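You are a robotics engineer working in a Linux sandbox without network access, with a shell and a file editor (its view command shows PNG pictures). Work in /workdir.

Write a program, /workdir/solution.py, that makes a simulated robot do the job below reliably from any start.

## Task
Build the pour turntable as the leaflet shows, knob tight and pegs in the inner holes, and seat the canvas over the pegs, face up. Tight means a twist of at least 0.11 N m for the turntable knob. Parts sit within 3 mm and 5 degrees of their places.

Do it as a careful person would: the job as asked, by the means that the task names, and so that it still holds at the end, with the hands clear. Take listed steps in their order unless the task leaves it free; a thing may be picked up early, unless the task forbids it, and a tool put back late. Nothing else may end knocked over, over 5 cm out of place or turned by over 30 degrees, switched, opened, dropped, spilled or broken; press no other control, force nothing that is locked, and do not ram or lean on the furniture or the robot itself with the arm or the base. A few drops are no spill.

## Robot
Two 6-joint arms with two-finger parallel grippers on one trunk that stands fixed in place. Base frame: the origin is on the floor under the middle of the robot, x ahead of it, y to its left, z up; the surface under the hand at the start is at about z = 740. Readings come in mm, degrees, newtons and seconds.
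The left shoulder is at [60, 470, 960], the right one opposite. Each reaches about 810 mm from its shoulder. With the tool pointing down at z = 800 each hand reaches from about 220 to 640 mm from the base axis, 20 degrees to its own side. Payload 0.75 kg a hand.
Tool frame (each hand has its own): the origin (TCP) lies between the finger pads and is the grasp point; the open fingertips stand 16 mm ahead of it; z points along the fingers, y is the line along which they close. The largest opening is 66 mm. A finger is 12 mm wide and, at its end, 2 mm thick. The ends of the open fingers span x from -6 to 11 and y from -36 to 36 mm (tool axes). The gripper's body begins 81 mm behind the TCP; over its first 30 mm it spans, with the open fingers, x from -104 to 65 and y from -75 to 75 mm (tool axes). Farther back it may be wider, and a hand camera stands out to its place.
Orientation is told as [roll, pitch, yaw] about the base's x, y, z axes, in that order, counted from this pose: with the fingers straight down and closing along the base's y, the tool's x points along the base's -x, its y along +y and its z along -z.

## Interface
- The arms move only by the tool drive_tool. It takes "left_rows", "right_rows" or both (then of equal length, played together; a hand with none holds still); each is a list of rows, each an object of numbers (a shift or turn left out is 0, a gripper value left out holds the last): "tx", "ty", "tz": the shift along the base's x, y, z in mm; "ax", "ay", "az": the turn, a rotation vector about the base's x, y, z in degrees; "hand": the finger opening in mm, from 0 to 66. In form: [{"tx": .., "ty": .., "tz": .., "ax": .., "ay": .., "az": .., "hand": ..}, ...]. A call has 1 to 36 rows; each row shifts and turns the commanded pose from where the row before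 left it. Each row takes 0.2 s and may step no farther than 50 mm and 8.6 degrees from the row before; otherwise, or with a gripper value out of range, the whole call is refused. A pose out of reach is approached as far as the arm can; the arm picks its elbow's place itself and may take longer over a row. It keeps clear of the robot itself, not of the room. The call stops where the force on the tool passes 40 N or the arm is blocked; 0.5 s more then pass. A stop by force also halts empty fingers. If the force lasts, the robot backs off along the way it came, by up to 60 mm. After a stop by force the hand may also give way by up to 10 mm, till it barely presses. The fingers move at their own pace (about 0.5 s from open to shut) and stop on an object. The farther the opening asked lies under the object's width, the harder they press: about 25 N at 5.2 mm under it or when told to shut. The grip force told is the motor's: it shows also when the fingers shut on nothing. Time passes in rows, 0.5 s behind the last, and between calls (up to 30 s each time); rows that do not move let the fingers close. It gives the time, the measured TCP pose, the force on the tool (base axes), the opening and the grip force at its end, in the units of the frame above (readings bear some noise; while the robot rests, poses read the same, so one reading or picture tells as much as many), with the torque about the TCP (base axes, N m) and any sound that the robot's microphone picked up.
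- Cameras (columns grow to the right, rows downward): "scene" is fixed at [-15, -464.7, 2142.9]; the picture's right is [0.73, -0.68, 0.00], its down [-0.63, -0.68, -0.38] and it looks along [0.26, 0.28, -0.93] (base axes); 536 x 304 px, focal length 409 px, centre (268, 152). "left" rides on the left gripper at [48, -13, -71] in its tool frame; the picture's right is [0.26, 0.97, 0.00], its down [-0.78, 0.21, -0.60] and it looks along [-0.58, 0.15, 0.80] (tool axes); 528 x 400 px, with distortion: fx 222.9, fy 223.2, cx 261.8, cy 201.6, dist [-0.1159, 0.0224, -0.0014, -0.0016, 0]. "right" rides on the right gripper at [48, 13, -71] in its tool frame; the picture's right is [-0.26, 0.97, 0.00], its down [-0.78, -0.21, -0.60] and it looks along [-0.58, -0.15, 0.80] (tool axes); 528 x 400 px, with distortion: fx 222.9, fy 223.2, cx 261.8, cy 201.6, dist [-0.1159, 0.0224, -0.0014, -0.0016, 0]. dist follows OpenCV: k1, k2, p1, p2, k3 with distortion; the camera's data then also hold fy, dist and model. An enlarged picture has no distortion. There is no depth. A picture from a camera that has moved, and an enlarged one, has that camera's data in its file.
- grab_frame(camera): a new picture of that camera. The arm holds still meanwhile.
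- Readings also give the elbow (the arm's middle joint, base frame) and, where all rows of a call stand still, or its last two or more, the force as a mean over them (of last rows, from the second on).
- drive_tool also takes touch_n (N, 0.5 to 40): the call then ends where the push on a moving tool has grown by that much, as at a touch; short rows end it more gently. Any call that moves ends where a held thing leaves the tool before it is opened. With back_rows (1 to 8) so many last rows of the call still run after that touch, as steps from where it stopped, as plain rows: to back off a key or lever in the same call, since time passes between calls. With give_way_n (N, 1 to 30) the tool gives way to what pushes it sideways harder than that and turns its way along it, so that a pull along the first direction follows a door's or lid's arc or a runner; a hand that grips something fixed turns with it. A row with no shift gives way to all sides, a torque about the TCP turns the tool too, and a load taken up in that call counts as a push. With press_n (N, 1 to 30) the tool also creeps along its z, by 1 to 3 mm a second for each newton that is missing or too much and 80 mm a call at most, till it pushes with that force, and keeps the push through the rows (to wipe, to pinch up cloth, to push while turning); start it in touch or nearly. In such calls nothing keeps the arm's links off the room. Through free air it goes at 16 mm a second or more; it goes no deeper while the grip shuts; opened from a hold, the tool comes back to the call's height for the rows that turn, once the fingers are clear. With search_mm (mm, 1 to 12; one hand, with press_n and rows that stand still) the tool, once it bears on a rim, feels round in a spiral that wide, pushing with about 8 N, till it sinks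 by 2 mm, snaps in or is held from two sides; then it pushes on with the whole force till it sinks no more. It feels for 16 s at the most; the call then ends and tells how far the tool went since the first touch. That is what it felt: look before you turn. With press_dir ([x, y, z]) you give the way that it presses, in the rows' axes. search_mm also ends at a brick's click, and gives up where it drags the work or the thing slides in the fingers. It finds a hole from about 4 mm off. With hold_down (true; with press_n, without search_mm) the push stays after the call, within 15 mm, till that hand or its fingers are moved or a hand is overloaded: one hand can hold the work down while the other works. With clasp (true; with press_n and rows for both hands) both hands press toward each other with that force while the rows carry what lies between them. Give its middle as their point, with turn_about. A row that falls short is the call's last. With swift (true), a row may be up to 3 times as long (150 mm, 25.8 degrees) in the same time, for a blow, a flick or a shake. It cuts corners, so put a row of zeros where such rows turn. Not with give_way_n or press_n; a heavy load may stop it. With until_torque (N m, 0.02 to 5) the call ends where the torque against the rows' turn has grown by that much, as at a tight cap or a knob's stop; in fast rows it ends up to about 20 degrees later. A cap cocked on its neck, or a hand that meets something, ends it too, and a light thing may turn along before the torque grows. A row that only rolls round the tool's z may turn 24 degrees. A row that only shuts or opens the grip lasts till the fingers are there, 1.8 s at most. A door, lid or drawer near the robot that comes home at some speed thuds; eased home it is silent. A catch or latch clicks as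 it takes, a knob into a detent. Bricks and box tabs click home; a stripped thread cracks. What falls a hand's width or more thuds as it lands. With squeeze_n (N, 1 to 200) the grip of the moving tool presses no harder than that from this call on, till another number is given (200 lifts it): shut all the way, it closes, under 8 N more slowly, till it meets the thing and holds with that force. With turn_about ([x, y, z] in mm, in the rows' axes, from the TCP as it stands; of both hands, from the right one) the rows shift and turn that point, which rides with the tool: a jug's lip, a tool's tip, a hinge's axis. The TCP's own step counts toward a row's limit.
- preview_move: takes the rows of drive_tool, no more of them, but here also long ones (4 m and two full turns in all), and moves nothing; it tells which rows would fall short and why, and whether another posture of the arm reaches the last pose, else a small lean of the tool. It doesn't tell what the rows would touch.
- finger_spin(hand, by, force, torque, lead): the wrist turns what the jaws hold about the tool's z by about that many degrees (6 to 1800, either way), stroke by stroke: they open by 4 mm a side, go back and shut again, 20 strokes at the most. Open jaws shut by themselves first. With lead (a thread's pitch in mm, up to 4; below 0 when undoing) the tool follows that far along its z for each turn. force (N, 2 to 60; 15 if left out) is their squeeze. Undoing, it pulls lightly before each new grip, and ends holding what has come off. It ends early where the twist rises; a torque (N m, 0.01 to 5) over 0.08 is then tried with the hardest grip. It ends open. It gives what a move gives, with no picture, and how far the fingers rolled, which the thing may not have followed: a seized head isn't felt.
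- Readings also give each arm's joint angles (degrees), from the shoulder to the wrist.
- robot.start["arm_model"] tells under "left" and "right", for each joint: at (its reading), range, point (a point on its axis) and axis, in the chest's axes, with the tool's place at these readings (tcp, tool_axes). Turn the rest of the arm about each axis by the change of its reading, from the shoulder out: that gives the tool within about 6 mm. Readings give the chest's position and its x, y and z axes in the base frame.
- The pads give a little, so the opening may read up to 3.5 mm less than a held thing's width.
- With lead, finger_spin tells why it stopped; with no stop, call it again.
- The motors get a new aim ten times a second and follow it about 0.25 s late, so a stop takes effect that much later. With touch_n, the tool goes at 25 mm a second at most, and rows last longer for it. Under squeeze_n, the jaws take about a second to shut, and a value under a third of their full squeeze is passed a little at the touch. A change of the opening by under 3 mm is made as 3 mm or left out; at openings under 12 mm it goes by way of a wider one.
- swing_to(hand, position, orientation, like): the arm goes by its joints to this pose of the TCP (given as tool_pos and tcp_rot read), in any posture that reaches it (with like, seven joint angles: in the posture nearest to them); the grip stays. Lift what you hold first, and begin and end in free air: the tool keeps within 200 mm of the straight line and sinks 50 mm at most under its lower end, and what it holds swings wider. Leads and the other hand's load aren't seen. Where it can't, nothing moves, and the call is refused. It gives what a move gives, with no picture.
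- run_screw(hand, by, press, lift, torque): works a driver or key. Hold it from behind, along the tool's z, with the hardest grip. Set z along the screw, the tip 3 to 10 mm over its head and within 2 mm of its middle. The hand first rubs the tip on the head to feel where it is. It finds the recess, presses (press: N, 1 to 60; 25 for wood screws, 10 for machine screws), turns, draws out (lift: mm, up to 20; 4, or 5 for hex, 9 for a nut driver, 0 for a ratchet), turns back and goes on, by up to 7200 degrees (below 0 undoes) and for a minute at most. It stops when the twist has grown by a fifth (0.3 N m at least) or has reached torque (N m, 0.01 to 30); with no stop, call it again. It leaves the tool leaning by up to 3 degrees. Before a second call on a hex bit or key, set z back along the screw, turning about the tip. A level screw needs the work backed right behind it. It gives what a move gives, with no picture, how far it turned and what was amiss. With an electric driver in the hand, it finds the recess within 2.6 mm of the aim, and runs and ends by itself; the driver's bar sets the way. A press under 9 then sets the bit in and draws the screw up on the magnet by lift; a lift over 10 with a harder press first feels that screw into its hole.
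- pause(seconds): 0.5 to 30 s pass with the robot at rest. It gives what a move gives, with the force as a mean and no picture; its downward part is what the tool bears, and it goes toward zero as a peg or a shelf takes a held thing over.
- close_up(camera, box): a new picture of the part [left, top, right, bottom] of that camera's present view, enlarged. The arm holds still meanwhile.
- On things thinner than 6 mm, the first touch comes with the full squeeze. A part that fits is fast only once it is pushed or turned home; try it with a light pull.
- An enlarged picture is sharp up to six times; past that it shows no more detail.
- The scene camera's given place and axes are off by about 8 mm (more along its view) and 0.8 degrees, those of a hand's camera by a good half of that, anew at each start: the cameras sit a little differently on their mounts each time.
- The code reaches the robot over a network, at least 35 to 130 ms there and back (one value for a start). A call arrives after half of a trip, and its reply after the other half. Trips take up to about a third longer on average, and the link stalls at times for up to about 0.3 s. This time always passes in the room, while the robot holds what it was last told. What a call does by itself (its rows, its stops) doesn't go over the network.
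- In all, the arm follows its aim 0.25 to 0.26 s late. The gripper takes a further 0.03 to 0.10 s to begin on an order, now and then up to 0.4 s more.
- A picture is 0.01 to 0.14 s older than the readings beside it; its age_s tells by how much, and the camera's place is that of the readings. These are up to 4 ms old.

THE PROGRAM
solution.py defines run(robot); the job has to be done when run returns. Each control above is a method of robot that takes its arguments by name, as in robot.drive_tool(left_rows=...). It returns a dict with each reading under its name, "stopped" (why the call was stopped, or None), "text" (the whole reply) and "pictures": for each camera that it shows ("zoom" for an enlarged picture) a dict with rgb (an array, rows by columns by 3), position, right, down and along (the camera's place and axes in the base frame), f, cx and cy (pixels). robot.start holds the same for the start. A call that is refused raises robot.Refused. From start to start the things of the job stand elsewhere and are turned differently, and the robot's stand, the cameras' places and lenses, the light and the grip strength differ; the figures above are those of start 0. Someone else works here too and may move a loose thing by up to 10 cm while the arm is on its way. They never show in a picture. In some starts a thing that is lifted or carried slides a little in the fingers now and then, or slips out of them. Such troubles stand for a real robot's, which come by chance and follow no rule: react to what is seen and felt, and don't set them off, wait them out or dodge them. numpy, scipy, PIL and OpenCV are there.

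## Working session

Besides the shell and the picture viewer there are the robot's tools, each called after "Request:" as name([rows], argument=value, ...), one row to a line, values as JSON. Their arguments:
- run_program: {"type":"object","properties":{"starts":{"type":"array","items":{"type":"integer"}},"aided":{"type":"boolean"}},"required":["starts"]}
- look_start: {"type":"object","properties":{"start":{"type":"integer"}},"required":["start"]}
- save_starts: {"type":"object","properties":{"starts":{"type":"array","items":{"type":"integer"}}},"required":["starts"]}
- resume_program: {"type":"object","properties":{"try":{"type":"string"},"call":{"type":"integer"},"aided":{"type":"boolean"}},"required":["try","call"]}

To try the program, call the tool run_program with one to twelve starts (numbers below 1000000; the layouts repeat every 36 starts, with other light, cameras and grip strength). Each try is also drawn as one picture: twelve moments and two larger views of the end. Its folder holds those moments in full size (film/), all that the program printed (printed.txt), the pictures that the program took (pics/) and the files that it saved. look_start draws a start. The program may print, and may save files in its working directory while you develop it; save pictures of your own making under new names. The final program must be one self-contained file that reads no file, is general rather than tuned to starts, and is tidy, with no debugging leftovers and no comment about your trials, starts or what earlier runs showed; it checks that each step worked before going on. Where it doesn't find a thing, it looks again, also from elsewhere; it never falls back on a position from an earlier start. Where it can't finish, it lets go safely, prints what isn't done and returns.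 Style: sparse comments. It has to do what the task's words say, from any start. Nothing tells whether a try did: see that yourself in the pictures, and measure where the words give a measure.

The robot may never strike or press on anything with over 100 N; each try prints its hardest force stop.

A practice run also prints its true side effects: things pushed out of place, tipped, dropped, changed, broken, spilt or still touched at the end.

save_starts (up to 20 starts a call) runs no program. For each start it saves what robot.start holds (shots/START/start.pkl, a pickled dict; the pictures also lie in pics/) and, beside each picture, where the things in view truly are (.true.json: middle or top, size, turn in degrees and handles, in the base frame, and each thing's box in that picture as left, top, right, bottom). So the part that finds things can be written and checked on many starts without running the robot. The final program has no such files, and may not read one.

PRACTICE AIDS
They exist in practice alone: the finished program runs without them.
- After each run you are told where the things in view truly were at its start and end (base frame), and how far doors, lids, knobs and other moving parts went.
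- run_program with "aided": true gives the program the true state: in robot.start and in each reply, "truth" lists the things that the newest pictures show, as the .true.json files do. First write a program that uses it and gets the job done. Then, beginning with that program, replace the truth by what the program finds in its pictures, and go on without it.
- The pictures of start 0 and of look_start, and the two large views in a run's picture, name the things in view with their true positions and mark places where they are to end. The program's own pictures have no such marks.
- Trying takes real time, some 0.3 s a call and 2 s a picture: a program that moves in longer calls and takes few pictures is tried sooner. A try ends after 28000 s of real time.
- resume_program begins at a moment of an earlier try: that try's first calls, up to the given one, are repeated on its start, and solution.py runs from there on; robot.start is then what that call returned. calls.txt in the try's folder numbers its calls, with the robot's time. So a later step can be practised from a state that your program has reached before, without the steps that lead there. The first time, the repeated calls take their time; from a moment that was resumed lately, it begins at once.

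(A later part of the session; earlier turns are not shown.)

```bash
cd /workdir && ls -la src dev && wc -l src/*.py && cat src/a_math.py src/b_vision.py
```

```text
dev:
total 396
drwxr-xr-x 2 agent agent   4096 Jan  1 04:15 .
drwxr-xr-x 9 agent agent   4096 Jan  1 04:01 ..
-rw-r--r-- 1 agent agent    338 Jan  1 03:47 Gbase.pkl
-rw-r--r-- 1 agent agent   1600 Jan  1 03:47 c1.py
-rw-r--r-- 1 agent agent   1411 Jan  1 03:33 e1.py
-rw-r--r-- 1 agent agent   1966 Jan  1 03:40 e2.py
-rw-r--r-- 1 agent agent   1876 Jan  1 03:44 e3.py
-rw-r--r-- 1 agent agent    881 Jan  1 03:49 e4.py
-rw-r--r-- 1 agent agent   1349 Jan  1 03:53 e5.py
-rw-r--r-- 1 agent agent   2483 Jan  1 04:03 e6.py
-rw-r--r-- 1 agent agent   1155 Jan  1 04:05 e7.py
-rw-r--r-- 1 agent agent   2584 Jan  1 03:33 elib.py
-rw-r--r-- 1 agent agent   1151 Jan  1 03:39 k1.py
-rw-r--r-- 1 agent agent    802 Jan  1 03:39 k2.py
-rw-r--r-- 1 agent agent    892 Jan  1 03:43 k3.py
-rw-r--r-- 1 agent agent   1612 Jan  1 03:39 kin.py
-rw-r--r-- 1 agent agent   1902 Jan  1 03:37 layout.py
-rw-r--r-- 1 agent agent    779 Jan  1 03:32 mont.py
-rw-r--r-- 1 agent agent 273411 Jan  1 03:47 obs0.pkl
-rw-r--r-- 1 agent agent   2059 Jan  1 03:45 rect.py
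-rw-r--r-- 1 agent agent    875 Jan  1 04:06 s1.py
-rw-r--r-- 1 agent agent   1651 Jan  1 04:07 s2.py
-rw-r--r-- 1 agent agent   1321 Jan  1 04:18 s3.py
-rw-r--r-- 1 agent agent    747 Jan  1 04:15 s4.py
-rw-r--r-- 1 agent agent   1051 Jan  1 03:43 v1.py
-rw-r--r-- 1 agent agent   1792 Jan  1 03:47 v2.py
-rw-r--r-- 1 agent agent    600 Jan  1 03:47 v3.py
-rw-r--r-- 1 agent agent    419 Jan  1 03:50 v4.py
-rw-r--r-- 1 agent agent   2466 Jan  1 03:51 v5.py
-rw-r--r-- 1 agent agent   2736 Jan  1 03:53 v6.py
-rw-r--r-- 1 agent agent  10059 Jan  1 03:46 vis.py

src:
total 80
drwxr-xr-x 2 agent agent  4096 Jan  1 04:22 .
drwxr-xr-x 9 agent agent  4096 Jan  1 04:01 ..
-rw-r--r-- 1 agent agent  3788 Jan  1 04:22 a_math.py
-rw-r--r-- 1 agent agent  6821 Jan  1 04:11 b_vision.py
-rw-r--r-- 1 agent agent  8454 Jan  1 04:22 c_shapes.py
-rw-r--r-- 1 agent agent  7273 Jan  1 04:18 d_survey.py
-rw-r--r-- 1 agent agent  5641 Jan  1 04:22 e_world.py
-rw-r--r-- 1 agent agent  9649 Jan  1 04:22 f_arm.py
-rw-r--r-- 1 agent agent 18317 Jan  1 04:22 g_worker.py
  132 src/a_math.py
  132 src/b_vision.py
  184 src/c_shapes.py
  137 src/d_survey.py
  144 src/e_world.py
  185 src/f_arm.py
  342 src/g_worker.py
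 1256 total
"""Build the pour turntable and seat the canvas on its pegs.

Lengths are in mm and angles in radians. Poses are 4x4 matrices; a part's origin is the middle of its underside.
"""
import collections
import functools
import itertools

import cv2
import numpy as np
from scipy.spatial import ConvexHull
from scipy.spatial.transform import Rotation

TABLE = 740.0
DEG = np.pi / 180
UP = np.array([0.0, 0.0, 1.0])


class Trouble(Exception):
    """A step did not work out."""


# ---------------------------------------------------------------- poses

def turn(v):
    return cv2.Rodrigues(np.asarray(v, float))[0]


def rotvec(R):
    return Rotation.from_matrix(R).as_rotvec()


def pose(R=np.eye(3), p=(0, 0, 0)):
    T = np.eye(4)
    T[:3, :3], T[:3, 3] = R, p
    return T


def shift(x=0.0, y=0.0, z=0.0):
    return pose(p=(x, y, z))


def spin(x=0.0, y=0.0, z=0.0):
    return pose(turn((x, y, z)))


def step(x):
    return pose(turn(x[:3]), x[3:])


def gap(A, B):
    """The step that leads from pose A to pose B."""
    D = inv(A) @ B
    return np.r_[rotvec(D[:3, :3]), D[:3, 3]]


def inv(T):
    return pose(T[:3, :3].T, -T[:3, :3].T @ T[:3, 3])


def apply(T, P):
    return np.asarray(P, float) @ T[:3, :3].T + T[:3, 3]


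def axes_pose(right, down, along, p):
    U, _, V = np.linalg.svd(np.array([right, down, along], float).T)
    return pose(U @ V, p)


def yaw_of(T):
    return np.arctan2(T[1, 0], T[0, 0])


def tilt_of(T):
    return np.arccos(np.clip(T[2, 2], -1, 1))


def wrap(a, period=2 * np.pi):
    return (a + period / 2) % period - period / 2


def norm(v):
    return np.linalg.norm(v, axis=-1)


def unit(v):
    return v / (norm(v)[..., None] + 1e-12)


# ---------------------------------------------------------------- kinematics

UPPER, FORE, HAND, CRANK = np.hypot(60, 300), 300.0, 200.0, np.arctan2(60, 300)
FLANGE = np.array([[0, 0, 1], [0, 1, 0], [-1, 0, 0.0]])
LOW = np.array([-120, -60, 34, -165, -98, -166]) * DEG
HIGH = np.array([120, 64, 160, 165, 120, 166]) * DEG


def forward(shoulder, q):
    """The tool's pose, and each joint's axis and place."""
    R1 = turn((0, 0, q[0]))
    R2 = R1 @ turn((0, q[1], 0))
    R3 = R2 @ turn((0, q[2] - np.pi / 2, 0))
    R4 = R3 @ turn((q[3], 0, 0))
    R5 = R4 @ turn((0, q[4], 0))
    elbow = shoulder + R2 @ (60, 0, 300)
    wrist = elbow + FORE * R3[:, 0]
    axes = np.array([UP, R1[:, 1], R1[:, 1], R3[:, 0], R4[:, 1], R5[:, 0]])
    places = np.array([shoulder, shoulder, elbow, wrist, wrist, wrist])
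    return pose(R5 @ turn((q[5], 0, 0)) @ FLANGE, wrist + HAND * R5[:, 0]), axes, places


def inverse(shoulder, T, bend=1):
    """Joint angles for a tool pose, with the wrist bent down (1) or up (-1); the nearest ones if it is too far."""
    w = T[:3, 3] - HAND * T[:3, 2] - shoulder
    d = np.clip(norm(w), 50, UPPER + FORE - 1e-6)
    q0 = np.arctan2(w[1], w[0])
    q1 = np.arctan2(norm(w[:2]), w[2]) - np.arccos((UPPER ** 2 + d ** 2 - FORE ** 2) / (2 * UPPER * d)) - CRANK
    q2 = np.pi - np.arccos((UPPER ** 2 + FORE ** 2 - d ** 2) / (2 * UPPER * FORE)) + CRANK
    M = (turn((0, 0, q0)) @ turn((0, q1 + q2 - np.pi / 2, 0))).T @ T[:3, :3] @ FLANGE.T
    return np.array([q0, q1, q2, np.arctan2(bend * M[1, 0], -bend * M[2, 0]),
                     bend * np.arccos(np.clip(M[0, 0], -1, 1)), np.arctan2(bend * M[0, 1], bend * M[0, 2])])


def weight_torques(T, axes, places):
    """What the arm's own weight asks of each joint, in N m."""
    shoulder, elbow, wrist = places[1:4]
    links = ((0.3 * shoulder + 0.7 * elbow, 8, 2), ((elbow + wrist) / 2, 7, 3), (apply(T, (-20, 0, -120)), 8, 6))
    out = np.zeros(6)
    for middle, weight, n in links:
        r = middle - places[:n]
        out[:n] += weight / 1000 * (axes[:n, 1] * r[:, 0] - axes[:n, 0] * r[:, 1])
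    return out


# ---------------------------------------------------------------- pictures and outline fitting

class Picture:
    """An enlarged, undistorted picture."""

    def __init__(self, data):
        self.rgb = np.asarray(data['rgb'])
        self.size = np.array(self.rgb.shape[1::-1])
        self.f = np.array([data['f'], data.get('fy', data['f'])])
        self.centre = np.array([data['cx'], data['cy']]) - 0.5
        self.told = axes_pose(data['right'], data['down'], data['along'], data['position'])
        self.smooth = cv2.GaussianBlur(np.sqrt(self.rgb.astype(np.float32) + 4), (0, 0), 0.9)
        self.edge_maps = {}

    def project(self, P):
        return P[..., :2] / np.maximum(P[..., 2:], 1.0) * self.f + self.centre

    def holds(self, uv, margin=4):
        return ((uv > margin) & (uv < self.size - 1 - margin)).all(-1)

    def outline(self, T, P, D):
        """Pixels and normals of edge points P that run along D."""
        C = apply(T, P)
        uv = self.project(C)
        return uv, unit(self.project(C + 0.05 * D @ T[:3, :3].T) - uv)[:, ::-1] * (1, -1)

    def edges(self, uv, normal, reach):
        """Offset along each normal, and strength, of the likeliest edge."""
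        t = np.arange(-reach - 2, reach + 2.01, 0.5)
        lines = uv[:, None] + t[:, None] * normal[:, None]
        along = normal[:, None, ::-1] * (1, -1)
        profile = np.mean([cv2.remap(self.smooth, (lines + k * along).astype(np.float32), None, cv2.INTER_CUBIC,
                                     borderMode=cv2.BORDER_REPLICATE) for k in (-2, 0, 2)], 0)
        g = norm(profile[:, 2:] - profile[:, :-2])
        peak = (g[:, 1:-1] >= g[:, :-2]) & (g[:, 1:-1] > g[:, 2:])
        score = peak * np.sqrt(g[:, 1:-1]) * np.exp(-0.5 * (t[2:-2] / (0.8 * reach)) ** 2)
        i, k = score.argmax(1) + 1, np.arange(len(uv))
        a, b, c = g[k, i - 1], g[k, i], g[k, i + 1]
        found = score.max(1) > 0
        return found * (t[i + 1] + 0.25 * (a - c) / np.minimum(a - 2 * b + c, -1e-6)), found * b

    def edge_map(self, cell):
        """Edge strength in twelve directions on a grid of that many pixels."""
        if cell not in self.edge_maps:
            w, h = self.size // cell
            small = cv2.resize(self.smooth[:h * cell, :w * cell], (w, h), interpolation=cv2.INTER_AREA)
            small = cv2.GaussianBlur(small, (0, 0), 0.7)
            gx, gy = (cv2.Sobel(small, cv2.CV_32F, a, 1 - a) / 8 for a in (1, 0))
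            xx, xy, yy = (gx * gx).sum(2), (gx * gy).sum(2), (gy * gy).sum(2)
            maps = []
            for u, v in zip(np.cos(np.arange(12) * np.pi / 12), np.sin(np.arange(12) * np.pi / 12)):
                across = np.maximum(xx * u * u + 2 * xy * u * v + yy * v * v, 0)
                g = np.maximum(np.sqrt(across) - 1.5 * np.sqrt(np.maximum(xx + yy - across, 0)), 0)
                maps.append(g / (g + 0.2))
            self.edge_maps[cell] = np.array(maps, np.float32)
        return self.edge_maps[cell]


class Fit:
    """A shape's pose in the camera's frame, drawn onto the edges of a picture."""

    def __init__(self, picture, shape, T, expected, prior, hidden, reach):
        self.share, self.count, self.info = 0.0, 0, np.zeros((6, 6))
        tolerance = np.hypot(0.9, 0.2 * picture.f[0] / norm(T[:3, 3]))
        for reach in np.geomspace(max(reach, 3 * tolerance), 2 * tolerance, 5):
            P, D = shape.seen_from(inv(T)[:3, 3])
            uv, normal = picture.outline(T, P, D)
            keep = picture.holds(uv) & ~hidden(apply(T, P))
            if keep.sum() < 20:
                return
            P, uv, normal = P[keep], uv[keep], normal[keep]
            offset, strength = picture.edges(uv, normal, reach)
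            target = uv + offset[:, None] * normal
            for k in range(4):
                C = apply(T, P)
                miss = ((picture.project(C) - target) * normal).sum(1)
                g = normal * picture.f / C[:, 2:]
                g = np.c_[g, -(g * C[:, :2]).sum(1) / C[:, 2]] @ T[:3, :3]
                J = np.c_[np.cross(P, g), g]
                scale = max(tolerance / 2, reach / 3 / (1 + k))
                weight = 0.3 * np.clip(strength / 0.2, 0, 1) / (scale ** 2 + miss ** 2)
                self.info = J.T @ (weight[:, None] * J)
                T = T @ step(-np.linalg.solve(self.info + prior, J.T @ (weight * miss) + prior @ gap(expected, T)))
        off = gap(expected, T)
        self.pose, self.count = T, len(P)
        self.share = np.mean(np.clip(strength / 0.12, 0, 1) ** 2 * np.exp(-0.5 * (miss / tolerance) ** 2))
        self.share -= 0.003 * off @ prior @ off


def slide_match(picture, uv, normal, cell, cells):
    """Best score, and shift in pixels, of an outline that is slid over the edge map."""
    maps = picture.edge_map(cell)
    ij = np.round((uv + 0.5) / cell - 0.5).astype(int)
    ways = np.round(np.arctan2(normal[:, 1], normal[:, 0]) / np.pi * 12).astype(int) % 12
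    d = np.arange(-cells, cells + 1)
    rows, cols = np.clip(ij[:, 1:] + d, 0, maps.shape[1] - 1), np.clip(ij[:, :1] + d, 0, maps.shape[2] - 1)
    score = maps[ways[:, None, None], rows[:, :, None], cols[:, None, :]].mean(0)
    score -= 0.03 * (d[:, None] ** 2 + d ** 2) / cells ** 2
    j, i = np.unravel_index(score.argmax(), score.shape)
    return score[j, i], np.array([d[i], d[j]]) * cell


def locate(picture, shape, expected, cov, hidden):
    """The best Fit within the spread cov of the expected pose, or None."""
    P, D = shape.seen_from(inv(expected)[:3, 3])
    uv = picture.project(apply(expected, P))
    keep = picture.holds(uv, -20) & ~hidden(apply(expected, P))
    if keep.sum() < 20:
        return None
    keep = np.flatnonzero(keep)[::1 + keep.sum() // 160]
    P, D, uv = P[keep], D[keep], uv[keep]
    draws = np.random.default_rng(0).normal(size=(150, 6)) @ np.linalg.cholesky(cov).T * 1.2
    draws[0] = 0
    poses = [expected @ step(x) for x in draws]
    moves = np.array([picture.project(apply(T, P)) - uv for T in poses])
    shifts = moves.mean(1)
    radius = 2.6 * shifts.std(0).max() + 5
    warp = np.sqrt((norm(moves - shifts[:, None]) ** 2).mean())
    cell = int(np.clip(max(radius / 28, warp / 4), 2, 5))
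    trials = []
    for T, moved in list(zip(poses, shifts))[:int(np.clip(10 * (warp / cell) ** 2, 6, 150))]:
        at, normal = picture.outline(T, P, D)
        score, slid = slide_match(picture, at - moved, normal, cell, int(min(radius, 240) / cell) + 1)
        depth = apply(T, P)[:, 2].mean()
        trials.append((score, shift(*((slid - moved) / picture.f * depth)) @ T))
    trials.sort(key=lambda trial: -trial[0])
    prior = np.linalg.inv(cov)
    best = max((Fit(picture, shape, T, expected, prior, hidden, 3 * cell) for _, T in trials[:5]),
               key=lambda fit: fit.share)
    return best if best.share > 0 else None
```

```bash
cd /workdir && cat src/c_shapes.py src/d_survey.py
```

```text
# ---------------------------------------------------------------- shapes

class Solid:
    """A convex body."""

    def __init__(self, corners):
        self.corners = np.array(corners, float)
        planes = np.unique(ConvexHull(self.corners).equations.round(5), axis=0)
        self.normals, self.offsets = planes[:, :3].T, planes[:, 3]

    def distance(self, P):
        return (P @ self.normals + self.offsets).max(-1)

    def blocks(self, eye, P, grow):
        a, b = eye @ self.normals + self.offsets - grow, P @ self.normals + self.offsets - grow
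        t = a / np.where(np.abs(a - b) < 1e-9, 1e-9, a - b)
        enter = np.where(a > 0, np.where(b < 0, t, 2), 0).max(1)
        return enter < np.where((a <= 0) & (b > 0), t, 1).min(1)


def circle(r, z, n, x=0.0, y=0.0):
    a = np.arange(n) * 2 * np.pi / n
    return np.c_[x + r * np.cos(a), y + r * np.sin(a), z + 0 * a], np.c_[-np.sin(a), np.cos(a), 0 * a]


def line(a, b, n):
    a, b = np.array(a, float), np.array(b, float)
    return a + (np.arange(n)[:, None] + 0.5) / n * (b - a), np.tile(unit(b - a), (n, 1))


def drum(r, z0, z1, top=None):
    n = 40 if r > 20 else 20
    return Solid(np.r_[circle(r, z0, n)[0], circle(top or r, z1, n)[0]])


def block(x, y, z):
    return Solid(list(itertools.product(x, y, z)))


class Shape:
    """Solids, and edges: rings (r, z, points, fillet[, x, y]), flanks (r, z0, z1, points), lines (a, b, points)."""

    def __init__(self, solids, rings=(), flanks=(), lines=()):
        self.solids, self.flanks = solids, flanks
        edges = [circle(*ring[:3], *ring[4:]) for ring in rings] + [line(*ends) for ends in lines]
        edges = edges or [(solid.corners, solid.corners) for solid in solids]
        self.P, self.D = (np.vstack(part) for part in zip(*edges))
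        self.fillet = np.zeros(len(self.P))
        fillets = [ring[3] for ring in rings for _ in range(ring[2])]
        self.fillet[:len(fillets)] = fillets
        self.cloud = np.vstack([self.P[::3]] + [solid.corners for solid in solids])
        self.radius, self.low, self.high = norm(self.cloud).max(), self.cloud.min(0), self.cloud.max(0)

    def hides(self, eye, P, grow):
        hidden = np.zeros(len(P), bool)
        for solid in self.solids:
            hidden |= solid.blocks(eye, P, grow)
        return hidden

    def edges_from(self, eye):
        """All edge points and their directions, and which of them show."""
        side = unit(np.cross(self.D, self.P - eye))
        facing = (side * (unit(self.P * (1, 1, 0)) + np.sign(self.fillet)[:, None] * UP)).sum(1)
        edges = [(self.P + (np.abs(self.fillet) * np.sign(facing))[:, None] * side, self.D)]
        shows = [(self.fillet == 0) | (np.abs(facing) > 0.95)]
        distance, bearing = norm(eye[:2]), np.arctan2(eye[1], eye[0])
        for (r, z0, z1, n), way in itertools.product(self.flanks, (-1, 1)):
            a = bearing + way * np.arccos(min(r / distance, 1))
            edges.append(line((r * np.cos(a), r * np.sin(a), z0), (r * np.cos(a), r * np.sin(a), z1), n))
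            shows.append(np.full(n, distance > 1.5 * r))
        P, D = (np.vstack(part) for part in zip(*edges))
        return P, D, np.concatenate(shows) & ~self.hides(eye, P, -0.25)

    def seen_from(self, eye):
        P, D, shows = self.edges_from(eye)
        return P[shows], D[shows]


def outline_of(corners, z, n):
    return [((*corners[i - 1], z), (*corners[i], z), n) for i in range(len(corners))]


SIGNS = ((1, 1), (1, -1), (-1, -1), (-1, 1))
TIP_TOP, INNER_HOLE, STEM, CANVAS_REST = 100.0, 92.8, 10.4, 45.0


def base_shape():
    return Shape([drum(79, 1, 18.8), drum(15, 10, 28.9), drum(5, 20, 91), drum(4, 88, 99)],
                 rings=[(77, 16.7, 120, 3), (77, 4.7, 60, -3), (15, 28.9, 30, 0), (3, TIP_TOP, 16, 0), (5, 91, 16, 0)],
                 flanks=[(5, 30, 88, 18), (80, 5, 16, 2)])


def ring_shape(r=17.0, top=12.0, bore=5.5, chamfer=0.0):
    rings = [(r - chamfer, top, 60, 0), (r, 0, 60, 0)] + [(bore, top, 30, 0)] * (bore > 0)
    return Shape([drum(r, 0, top - chamfer)], rings, [(r, 1, top - 1 - chamfer, 6)])


def hub_shape(boss=27.0, flange=9.0, top=27.0, bore=5.4, near=11.3, far=18.5):
    lugs = [[(s * near, t * near), (s * far, t * near), (s * far, t * far), (s * near, t * far)] for s, t in SIGNS]
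    return Shape([drum(55, 1, flange), drum(boss, 0, top)]
                 + [block((s * near, s * far), (t * near, t * far), (20, 33)) for s, t in SIGNS],
                 rings=[(55, flange, 80, 0), (55, 1, 50, 0), (boss, top, 50, 0), (bore, top, 20, 0)],
                 flanks=[(boss, 12, 24, 4)], lines=[edge for lug in lugs for edge in outline_of(lug, 33, 4)])


def bar_shape(notch_up, notch=10.5, bore=6.0, hole=4.5, inner=INNER_HOLE, outer=118.2):
    top = 6 if notch_up else 12
    lines = []
    for s, t in SIGNS:
        lines += [((s * notch, t * 10, z), (s * 130, t * 10, z), n) for z, n in ((12, 30), (0, 12))]
    for s in (-1, 1):
        lines += [((s * 130, -10, 12), (s * 130, 10, 12), 8), ((-notch, s * 10, top), (notch, s * 10, top), 6)]
        lines += [((s * notch, -10, 12), (s * notch, 10, 12), 8)] * notch_up
    solids = [block((s * notch, s * 130), (-10, 10), (0, 12)) for s in (-1, 1)]
    return Shape(solids + [block((-12, 12), (-10, 10), (top - 6, top))], lines=lines,
                 rings=[(bore, top, 24, 0)] + [(hole, 12, 20, 0, x, 0) for x in (-outer, -inner, inner, outer)])


def peg_shape(r=11.5, low=STEM, high=34.4, pin=40.9, thin=4.0, stem=4.0):
    return Shape([drum(r, low, high - 0.5), drum(thin, 0, pin), drum(thin, pin, 44, 0.5)],
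                 rings=[(r - 0.8, high - 0.8, 50, 0.8), (r, low, 50, 0), (thin, pin, 14, 0), (thin, high, 14, 0),
                        (stem, 1, 12, 0)],
                 flanks=[(r, 13, 31, 12), (thin, 35, 40, 3), (stem, 2, 9, 4)])


def canvas_shape(half=101.5, low=0.0, high=17.0):
    square = [(s * half, t * half) for s, t in SIGNS]
    return Shape([block((-half, half), (-half, half), (0, 17))],
                 lines=outline_of(square, high, 50) + outline_of(square, low, 25))


SHAPES = {
    'base': base_shape(),
    'bearing': ring_shape(17, 12, 5.5),
    'hub': hub_shape(),
    'blue arm': bar_shape(True),
    'silver arm': bar_shape(False),
    'collar': ring_shape(13, 12, 5.45),
    'knob': ring_shape(17, 14, 0),
    'peg': peg_shape(),
    'canvas': canvas_shape(),
    'battens': Shape([block((-110, 110), (s * 41, s * 59), (0, 45)) for s in (-1, 1)]),
    'rack': Shape([block((-100, 100), (-16, 16), (0, 15))]),
    'leaflet': Shape([Solid([(x, y, z) for y in (-215, 215) for x, z in ((-3, 0), (200, 0), (180, 270), (200, 270))])]),
    'platform': Shape([block((-300, 160), (-650, 650), (0, 105))]),
}

PAD = 4.5
# Along a finger: z, x from, x to, thickness.
FINGER = ((16, -0.5, 9.5, 2), (0, -6, 13, 7), (-20, -13, 17, 13), (-40, -20, 23, 21), (-76, -29, 29, 23))


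def finger_edges(width):
    lines = []
    for s in (-1, 1):
        y = width / 2 + 0.2
        lines += [((0.6, s * y, 16), (8.4, s * y, 16), 8),
                  ((-1.09, s * (y + 0.19), 14), (-10.75, s * (y + 2.82), -14), 16),
                  ((9.8, s * (y + 2.14), 14), (14.4, s * (y + 12.33), -9), 16)]
    return Shape([], lines=lines)


@functools.lru_cache(None)
def finger_shape(width):
    return Shape([Solid([(x, s * (width / 2 + y), z) for z, x0, x1, thick in FINGER[i:i + 2]
                         for x in (x0, x1) for y in (0, thick)]) for s in (-1, 1) for i in range(4)])


@functools.lru_cache(None)
def hand_points(side, width):
    """Points on a hand's surface in its tool frame, and the extra room that each needs."""
    points = []
    for z, s in itertools.product((16, 11, 5, -2, -10, -20, -30, -42, -54, -66), (-1, 1)):
        x0, x1, thick = (np.interp(-z, [-row[0] for row in FINGER], [row[k] for row in FINGER]) for k in (1, 2, 3))
        points += [(x, s * (width / 2 + y), z, max(-z / 20, 0))
                   for x in np.linspace(x0, x1, 3 if z > -25 else 5) for y in (0, thick)]
    for x, y, z in (((-32, 32), (-75, 75), (-78, -105)), ((-107, -50), (-25, 25), (-95, -142)),
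                    ((40, 65), (-side * 27, side), (-62, -92)), ((-32, 32), (-32, 32), (-140, -235))):
        grid = [np.linspace(a, b, int(abs(b - a) / 18) + 2) for a, b in (x, y, z)]
        points += [(*p, 5) for p in itertools.product(*grid) if p[0] in x or p[1] in y or p[2] == z[0]]
    points = np.array(points)
    return points[:, :3], points[:, 3]


# ---------------------------------------------------------------- finding things on the table

CELL, CORNER, MAP_SIZE, MAP_Z = 2.0, np.array([150.0, -760.0]), (375, 690), TABLE + 12
# Log red and log blue over green, counted from the table's colour.
COLOURS = {'table': (0, 0), 'teal': (-0.3, 0.2), 'blue': (-0.7, 0.65), 'orange': (0.85, -0.5),
           'brass': (0.3, -0.7), 'wood': (0.39, -0.24), 'grey': (0.09, 0.13)}
# Colour, length, width (none if round) and height of what shows from above.
LOOKS = {'canvas': ('white', 203, 203, 60), 'base': ('teal', 160, 0, 15), 'hub': ('orange', 110, 0, 8),
         'blue arm': ('blue', 260, 21, 9), 'silver arm': ('white', 260, 21, 10), 'rack': ('wood', 200, 32, 12),
         'collar': ('brass', 26, 0, 9), 'knob': ('dark', 35, 0, 9), 'bearing': ('white', 34, 0, 11),
         'peg': ('white', 24, 0, 24)}


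def tones(rgb):
    """Colour and brightness against the table's, or None where no table shows."""
    log = np.log(cv2.GaussianBlur(rgb.astype(np.float32), (0, 0), 0.8) + 3)
    red, blue, light = log[..., 0] - log[..., 1], log[..., 2] - log[..., 1], log.max(2)
    table = (np.abs(red + blue + 0.26) < 0.14) & (np.abs(red + 0.03) < 0.2) & (light > 4)
    if table.mean() < 0.05:
        return None
    out = np.dstack([red, blue, light])
    return out - np.median(out[table], axis=0)


def patch(length, width, yaw, reach, x=0.0):
    u, v = np.mgrid[-reach:reach + 1, -reach:reach + 1] * CELL
    u, v = u * np.cos(yaw) + v * np.sin(yaw) - x, v * np.cos(yaw) - u * np.sin(yaw)
    inside = np.minimum(length / 2 - np.abs(u), width / 2 - np.abs(v)) if width else length / 2 - np.hypot(u, v)
    return np.clip(inside / CELL + 0.5, 0, 1).astype(np.float32)


def mean_over(image, area):
    return cv2.filter2D(image, -1, area / area.sum(), borderType=cv2.BORDER_CONSTANT)


class TableMap:
    """The table from above, sorted by colour, made of pictures that were taken from one place."""

    def __init__(self, pictures, camera):
        self.eye = camera[:3, 3]
        xy = np.moveaxis(np.indices(MAP_SIZE), 0, -1) * CELL + CORNER
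        self.points = np.dstack([xy, np.full(MAP_SIZE, MAP_Z)])
        tone, self.seen = np.zeros(MAP_SIZE + (3,), np.float32), np.zeros(MAP_SIZE, bool)
        C = apply(inv(camera), self.points)
        for picture in pictures:
            uv, toned = picture.project(C), tones(picture.rgb)
            if toned is not None:
                inside = picture.holds(uv, 1) & (C[..., 2] > 1)
                tone[inside] = cv2.remap(toned, uv.astype(np.float32), None, cv2.INTER_LINEAR)[inside]
                self.seen |= inside
        nearest = np.argmin([norm(tone[..., :2] - colour) for colour in COLOURS.values()], axis=0)
        self.light = np.ascontiguousarray(tone[..., 2])
        masks = {name: nearest == k for k, name in enumerate(COLOURS)}
        masks['dark'] = (masks['grey'] | masks['table']) & (self.light < -0.42)
        masks['white'] = masks['grey'] & (self.light > -0.3)
        masks['table'] &= ~masks['dark'] & self.seen
        masks['orange'] |= masks['wood']
        top = cv2.findNonZero(cv2.morphologyEx(masks['table'].astype(np.uint8), cv2.MORPH_OPEN, np.ones((15, 15))))
        if top is not None:
            self.seen &= cv2.fillConvexPoly(np.zeros(MAP_SIZE, np.uint8), cv2.convexHull(top), 1) > 0
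        self.masks = {name: (mask & self.seen).astype(np.float32) for name, mask in masks.items()}

    def front_edge(self):
        return CORNER[0] + CELL * np.argmax(self.masks['table'].mean(1) > 0.3)

    def blank(self, shape, T, grow=4.0, ground=True):
        """Leave out what a known thing covers."""
        P = apply(inv(T), self.points[::2, ::2].reshape(-1, 3))
        eye = apply(inv(T), self.eye)
        near = norm(np.cross(unit(P - eye), eye)) < shape.radius + grow
        covered = np.zeros(len(P), np.uint8)
        covered[near] = shape.hides(eye, P[near] + (P[near] - eye) * 11 / (self.eye[2] - MAP_Z), grow)
        self.wipe(cv2.resize(covered.reshape(self.points[::2, ::2].shape[:2]), MAP_SIZE[::-1]) > 0, ground)

    def blank_clutter(self):
        """Leave out everything big that is still there."""
        other = (self.seen & (self.masks['table'] == 0) & (self.masks['wood'] == 0)).astype(np.uint8)
        big = cv2.morphologyEx(other, cv2.MORPH_OPEN, cv2.getStructuringElement(cv2.MORPH_ELLIPSE, (37, 37)))
        self.wipe(cv2.dilate(big, np.ones((21, 21))) > 0, False)

    def wipe(self, covered, ground):
        for name, mask in self.masks.items():
            mask[covered] = ground and name == 'table'
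        self.seen[covered] &= ground

    def pose_at(self, score, yaw, height):
        i, j = np.unravel_index(score.argmax(), score.shape)
        p = self.eye + (self.points[i, j] - self.eye) * (self.eye[2] - TABLE - height) / (self.eye[2] - MAP_Z)
        return shift(p[0], p[1], TABLE) @ spin(z=yaw)

    def leaflet(self):
        """The pose of the middle of the leaflet's front edge."""
        other = (self.seen & (self.masks['table'] == 0)).astype(np.float32)
        best = (0.6, None)
        for yaw in np.arange(-24, 25, 3) * DEG:
            inside = patch(40, 420, yaw, 125, 20)
            score = (mean_over(other, inside) - 0.5 * mean_over(other, patch(16, 420, yaw, 125, -8))
                     - 0.5 * mean_over(other, patch(40, 470, yaw, 125, 20) - inside)) * (self.points[..., 0] > 450)
            if score.max() > best[0]:
                best = (score.max(), self.pose_at(score, yaw, 3))
        return best[1]

    def find(self, kind):
        """Score and pose of the best match for that kind of thing."""
        colour, length, width, height = LOOKS[kind]
        scale = (self.eye[2] - MAP_Z) / (self.eye[2] - TABLE - height)
        length, width, mask = length * scale, width * scale, self.masks[colour]
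        reach = int(np.hypot(length, width) / 2 / CELL) + 9
        yaws = [0] if not width else np.arange(-45, 45, 3) if width == length else np.arange(-90, 90, 3)
        best = (0, None)
        for yaw in np.array(yaws) * DEG:
            inside = patch(length, width, yaw, reach)
            around = patch(length + 20, width and width + 20, yaw, reach) - inside
            score = mean_over(mask, inside) - mean_over(mask + ~self.seen, around)
            if kind == 'bearing':
                bore = patch(8, 0, 0, reach)
                depth = mean_over(self.light, inside - patch(14, 0, 0, reach)) - mean_over(self.light, bore)
                score = (score + 0.1) * np.clip(depth / 0.35, 0, 1)
            if length < 50:
                ground = self.masks['table'] + self.masks['wood']
                score *= np.clip(mean_over(ground, patch(length + 40, 0, 0, reach + 5) - np.pad(inside, 5)) / 0.55, 0, 1)
            if score.max() > best[0]:
                best = (score.max(), self.pose_at(score, yaw, height))
        return best

    def take(self, kind):
        """Find a thing and leave it out from then on."""
        score, T = self.find(kind)
        if score < (0.3 if kind == 'peg' else 0.45):
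            return None
        if kind == 'canvas':
            T = T @ shift(z=CANVAS_REST)
        if kind != 'rack':
            self.blank(SHAPES[kind], T, 5.0 if kind in ('peg', 'canvas') else 3.0)
        return T
```

```bash
cd /workdir && cat src/e_world.py src/f_arm.py
```

```text
# ---------------------------------------------------------------- what is known of the room

def spread(tilt, yaw, across, height):
    """Standard deviations about and along the room's axes, from degrees and mm."""
    return np.array([tilt * DEG, tilt * DEG, yaw * DEG, across, across, height])


def turned_cov(R, sigma):
    """Covariance, in the axes R, of standard deviations that are given in the outer axes."""
    A = np.kron(np.eye(2), R.T)
    return A @ np.diag(np.square(sigma)) @ A.T


class Mark:
    """A thing's pose on the table for as long as it stays put, with every view of it."""

    def __init__(self, T, sigma):
        self.pose, self.first, self.cov = T, T, turned_cov(T[:3, :3], sigma)
        self.prior = np.linalg.inv(self.cov)
        self.views = []


class Thing:
    def __init__(self, kind):
        self.kind, self.shape = kind, SHAPES[kind]
        self.mark = self.holder = self.local = None
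        self.checked = False

    @property
    def known(self):
        return self.mark is not None or self.holder is not None

    @property
    def pose(self):
        return self.mark.pose if self.holder is None else self.holder.pose @ self.local

    @property
    def middle(self):
        return apply(self.pose, (0, 0, {'peg': 22, 'base': 35, 'hub': 15}.get(self.kind, 8)))

    def rest(self, T, sigma=spread(0.2, 60, 60, 0.4)):
        self.mark, self.holder = Mark(T, sigma), None

    def fix(self, holder, local):
        self.mark, self.holder, self.local = None, holder, local


class SceneCamera:
    name, sigma = 'scene', np.array([0.8 * DEG] * 3 + [8, 8, 14])

    def __init__(self, data):
        self.told = axes_pose(data['right'], data['down'], data['along'], data['position'])
        self.errors = np.zeros(6)

    def camera(self, q=None):
        return self.told @ step(self.errors)

    def twists(self, q):
        return frame_twists(self.camera())


def frame_twists(T):
    """The turn, and the shift at the room's origin, for each of a frame's six ways to move."""
    R = T[:3, :3].T
    return np.block([[R, np.cross(T[:3, 3], R)], [0 * R, R]])


class World:
    """The things' poses, and the errors of the arms and cameras, fitted to all views together."""

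    def __init__(self, eyes):
        self.eyes, self.things, self.marks, self.finger_views = eyes, [], [], []
        ends = np.cumsum([len(eye.sigma) for eye in eyes])
        self.columns = {eye: np.arange(end - len(eye.sigma), end) for eye, end in zip(eyes, ends)}
        self.sigma = np.concatenate([eye.sigma for eye in eyes])
        self.cov = np.diag(self.sigma ** 2)

    @staticmethod
    def slopes(eye, q, T):
        """How a pose T, as the eye sees it, changes with the eye's errors."""
        twists, R = eye.twists(q), T[:3, :3]
        return -np.c_[twists[:, :3] @ R, (np.cross(twists[:, :3], T[:3, 3]) + twists[:, 3:]) @ R].T

    def doubt(self, eye, q, T):
        J, k = self.slopes(eye, q, T), self.columns[eye]
        return J @ self.cov[np.ix_(k, k)] @ J.T

    def add_view(self, mark, eye, q, seen, info):
        if mark not in self.marks:
            self.marks.append(mark)
        mark.views.append((eye, q, seen, info))

    def adjust(self, rounds=3):
        n = len(self.sigma)
        for _ in range(rounds):
            H, g = np.zeros((n + 6 * len(self.marks),) * 2), np.zeros(n + 6 * len(self.marks))

            def add(k, J, miss, info):
                info = info / (1 + miss @ info @ miss / 25)
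                H[np.ix_(k, k)] += J.T @ info @ J
                g[k] += J.T @ info @ miss

            H[:n, :n] = np.diag(self.sigma ** -2)
            g[:n] = np.concatenate([eye.errors for eye in self.eyes]) / self.sigma ** 2
            for arm, seen, info in self.finger_views:
                T = arm.pose
                add(self.columns[arm][-6:], self.slopes(arm, arm.q, T)[:, -6:], gap(seen, inv(arm.camera()) @ T), info)
            for i, mark in enumerate(self.marks):
                k = n + 6 * i + np.arange(6)
                H[np.ix_(k, k)] += mark.prior
                g[k] += mark.prior @ gap(mark.first, mark.pose)
                for eye, q, seen, info in mark.views:
                    add(np.r_[self.columns[eye], k], np.c_[self.slopes(eye, q, mark.pose), np.eye(6)],
                        gap(seen, inv(eye.camera(q)) @ mark.pose), info)
            cov = np.linalg.inv(H)
            x = -cov @ g
            for eye in self.eyes:
                eye.errors = eye.errors + x[self.columns[eye]]
            for i, mark in enumerate(self.marks):
                k = slice(n + 6 * i, n + 6 * i + 6)
                mark.pose, mark.cov = mark.pose @ step(x[k]), cov[k, k]
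        self.cov = cov[:n, :n]

    def standing(self, skip=()):
        return [thing for thing in self.things if thing.known and thing not in skip and not isinstance(thing.holder, Arm)]

    def bodies(self, skip=()):
        """What stands in the room, ready for clearances()."""
        return [(inv(thing.pose), thing.pose[:3, 3], thing.shape) for thing in self.standing(skip)]


def clearances(bodies, points, room, far):
    """The distance from the points to each body that is nearer than far."""
    found = [far]
    low, high = points.min(0), points.max(0)
    for into, origin, shape in bodies:
        if norm(origin - np.clip(origin, low, high)) < shape.radius + far + 5:
            P = apply(into, points)
            near = ((P > shape.low - far - 5) & (P < shape.high + far + 5)).all(1)
            if near.any():
                found.append(min((solid.distance(P[near]) - room[near]).min() for solid in shape.solids))
    return np.array(found)


# ---------------------------------------------------------------- an arm

DOWN = np.diag([-1.0, 1.0, -1.0])
OPEN = 66


class Arm:
    """Poses given to and told by an arm are true ones; q are its joint angles as they read."""

    # Joint offsets, sag per N m, and the camera's turn and shift on its mount.
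    sigma = np.r_[np.full(6, 1.5 * DEG), np.array([0.001, 0.12, 0.4, 0.7, 0.7, 0.3]) * DEG, [0.5 * DEG] * 3, 4, 4, 7]

    def __init__(self, robot, name):
        self.robot, self.name, self.side = robot, name, 1 if name == 'left' else -1
        s = self.side
        self.shoulder = np.array([60.0, 470 * s, 960])
        self.mount = axes_pose((0.256 * s, 0.967, 0), (-0.776, 0.2055 * s, -0.597), (-0.5765, 0.1528 * s, 0.8028),
                               (48, -12.7 * s, -70.8))
        self.lens = robot.start['pictures'][name]
        self.errors, self.bias = np.zeros(18), np.zeros(6)
        self.held, self.grip, self.rising, self.stays = None, 0.0, False, False
        self.lag = {False: -0.05 * DEG, True: -0.33 * DEG}
        self.note(robot.start)
        self.aim, self.want = forward(self.shoulder, self.q)[0], self.q
        self.park = inverse(self.shoulder, pose(turn((0, 0, -s * 88 * DEG)) @ DOWN, (68, s * 230, 1020)))

    def note(self, reply):
        get = lambda key: reply[f'{self.name}_{key}']
        told = pose(Rotation.from_euler('xyz', get('tcp_rot'), degrees=True).as_matrix() @ DOWN, get('tool_pos'))
        self.bend = 1 if get('joint angles')[5] > 0 else -1
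        self.q = inverse(self.shoulder, told, self.bend)
        self.width, self.force, self.stopped = get('width'), np.array(get('ft_force')), reply['stopped']
        if 'commanded pose is now the measured' in reply['text']:
            self.aim, self.want, self.bias = told, self.q, np.zeros(6)
        return reply

    def error_at(self, q):
        return self.errors[:6] + self.errors[6:12] * weight_torques(*forward(self.shoulder, q))

    def tool(self, q):
        return forward(self.shoulder, q + self.error_at(q))[0]

    @property
    def pose(self):
        return self.tool(self.q)

    def camera(self, q=None):
        return self.tool(self.q if q is None else q) @ self.mount @ step(self.errors[12:])

    def twists(self, q):
        T, axes, places = forward(self.shoulder, q + self.error_at(q))
        joints = np.c_[axes, np.cross(places, axes)]
        return np.vstack([joints, joints * weight_torques(T, axes, places)[:, None], frame_twists(self.camera(q))])

    def joints(self, T, bend=None):
        q = inverse(self.shoulder, T, bend or self.bend)
        return q - self.error_at(q)

    def strain(self, q):
        """How awkward a posture is; infinite if the arm cannot take it."""
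        if (q < LOW).any() or (q > HIGH).any() or abs(q[4]) < 12 * DEG:
            return np.inf
        a = q / DEG
        return (max(52 - a[2], 0) / 14) ** 2 + (max(30 - abs(a[4]), 0) / 12) ** 2 + (a[3] / 130) ** 2 + (a[5] / 170) ** 4

    def within_reach(self, T):
        """The pose, drawn toward the shoulder if the elbow would be too straight."""
        w = T[:3, 3] - HAND * T[:3, 2] - self.shoulder
        reach = np.sqrt(max(586.0 ** 2 - w[2] ** 2, 1))
        return shift(*(-unit(w[:2]) * max(norm(w[:2]) - reach, 0))) @ T

    def cloud(self, width=None, held=None):
        """Points of the hand and of what it holds (a shape and its pose in the hand), and the room they need."""
        points, room = hand_points(self.side, round(self.width if width is None else width))
        if held is None:
            return points, room
        extra = apply(held[1], held[0].cloud)
        return np.vstack([points, extra]), np.r_[room, np.zeros(len(extra))]

    @property
    def load(self):
        return self.held and (self.held.shape, self.held.local)

    def play(self, path, hand=None, level=False, **options):
        """Run through joint angles, one set a row; the shoulder's command leads by its friction. False if stopped."""
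        rows, low, aim = [], self.want[1], self.aim
        for q in path:
            if not level and (q[1] - low) * (1 if self.rising else -1) > 0.2 * DEG:
                self.rising = not self.rising
            low = min(low, q[1]) if self.rising else max(low, q[1])
            command = q + self.bias
            command[1] += self.lag[self.rising] * weight_torques(*forward(self.shoulder, q))[1]
            T = forward(self.shoulder, command)[0]
            move = np.r_[T[:3, 3] - aim[:3, 3], rotvec(T[:3, :3] @ aim[:3, :3].T) / DEG]
            n = int(max(norm(move[:3]) / 49, norm(move[3:]) / 8.5)) + 1
            for k in range(1, n + 1):
                row = dict(zip(('tx', 'ty', 'tz', 'ax', 'ay', 'az'), (move / n).tolist()))
                at = pose(turn(move[3:] * DEG * k / n) @ aim[:3, :3], aim[:3, 3] + move[:3] * k / n)
                rows.append((row if hand is None else dict(row, hand=float(hand)), at, q))
            aim = T
        for i in range(0, len(rows), 36):
            _, self.aim, self.want = rows[i:i + 36][-1]
            self.note(self.robot.drive_tool(**{self.name + '_rows': [row[0] for row in rows[i:i + 36]]}, **options))
            if self.stopped:
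                return False
        return True

    def glide(self, stops, speed=36.0, **options):
        """Move through postures on straight lines in joint space."""
        path, q = [], self.want
        for goal in stops:
            poses = [forward(self.shoulder, q + (goal - q) * t)[0] for t in (0, 0.5, 1)]
            length = sum(max(norm(g[3:]) / speed, norm(g[:3]) / (speed * 0.22 * DEG)) for g in map(gap, poses, poses[1:]))
            t = np.linspace(0, 1, int(1.4 * length) + 3)[1:]
            path += [q + (goal - q) * s for s in t * t * (3 - 2 * t)]
            q = goal
        self.bias = np.zeros(6)
        return self.play(path + path[-1:], **options)

    def straight(self, T, pace=8.0, **options):
        """Move the tool on a straight line, that many mm a row."""
        A = self.tool(self.want)
        g = gap(A, T)
        n = int(max(norm(g[3:]) / pace, norm(g[:3]) / (pace * 0.4 * DEG))) + 1
        return self.play([self.joints(A @ step(g * k / n)) for k in range(1, n + 1)], **options)

    def miss(self, T, point):
        """The turn and the shift that would bring a point of the tool to where it is at pose T."""
        now = self.pose
        return np.r_[rotvec(T[:3, :3] @ now[:3, :3].T), apply(T, point) - apply(now, point)]

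    def approach(self, T, point=(0, 0, 0), within=0.5, **options):
        """Close in on a pose in ever shorter steps, each of which makes up for the lag of the one before."""
        back = self.tool(self.want)[:3, 3] - T[:3, 3]
        for left in [d for d in (15, 9, 5, 2) if d < norm(back) - 2] + [0]:
            if not self.straight(shift(*(unit(back) * left)) @ T, 6.0, **options):
                return False
            if left:
                self.bias = np.clip(self.bias + 0.7 * (self.want - self.q), -2.5 * DEG, 2.5 * DEG)
        return self.trim(T, point, within)

    def trim(self, T, point=(0, 0, 0), within=0.5):
        """Take out what is left, mostly with the waist and wrist, which have the least friction."""
        for _ in range(6):
            e = self.miss(T, point)
            if norm(e[3:5]) < within and abs(e[5]) < 2 * within + 0.3:
                break
            now, axes, places = forward(self.shoulder, self.q + self.error_at(self.q))
            scale = np.array([0.7 * DEG] * 3 + [0.2, 0.2, 0.7])
            free = np.array([1, 0.5 if e[5] < 0 and not self.rising else 0.01, 0.3, 0.5, 1, 1]) * DEG
            J = np.c_[axes, np.cross(axes, apply(now, point) - places)].T * free / scale[:, None]
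            self.bias = self.bias + free * np.linalg.solve(J.T @ J + np.eye(6), J.T @ (e / scale))
            if not self.play([self.want], level=True):
                return False
        return True

    def fingers(self, width, **options):
        self.note(self.robot.drive_tool(**{self.name + '_rows': [{'hand': float(width)}]}, **options))
        return self.width

    def swing(self, q):
        """Let the robot itself go to a posture, which may have the wrist bent the other way."""
        T = forward(self.shoulder, q)[0]
        like = np.insert(q * (-self.side, 1, 1, -self.side, 1, -self.side) / DEG, 2, 0)
        self.aim, self.want, self.bias = T, q, np.zeros(6)
        self.note(self.robot.swing_to(hand=self.name, position=T[:3, 3].tolist(), like=like.tolist(),
                                      orientation=Rotation.from_matrix(T[:3, :3] @ DOWN).as_euler('xyz', True).tolist()))

    def snap(self, points, margin):
        """An enlarged picture of the points, or None if they are out of view, and the joint angles at that time."""
        lens, C = self.lens, apply(inv(self.camera()), points)
        x = C[:, :2] / np.maximum(C[:, 2:], 1)
        size = np.array(lens['rgb'].shape[1::-1], float)
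        r2 = np.minimum((x * x).sum(1, keepdims=True), 3)
        uv = x * (1 + lens['dist'][0] * r2 + lens['dist'][1] * r2 ** 2) * lens['f'] + (lens['cx'], lens['cy'])
        uv = uv[((uv > 0) & (uv < size)).all(1)]
        if len(uv) < 3:
            return None, self.q
        margin = margin * lens['f'] / np.median(C[:, 2]) + 4
        box = size * np.clip(((np.ptp(uv, axis=0) + 2 * margin) / size).max(), 0.17, 1)
        corner = np.clip((uv.min(0) + uv.max(0) - box) / 2, 0, size - box)
        picture = Picture(self.robot.close_up(camera=self.name, box=np.r_[corner, corner + box].tolist())['pictures']['zoom'])
        return picture, inverse(self.shoulder, picture.told @ inv(self.mount), self.bend)
```

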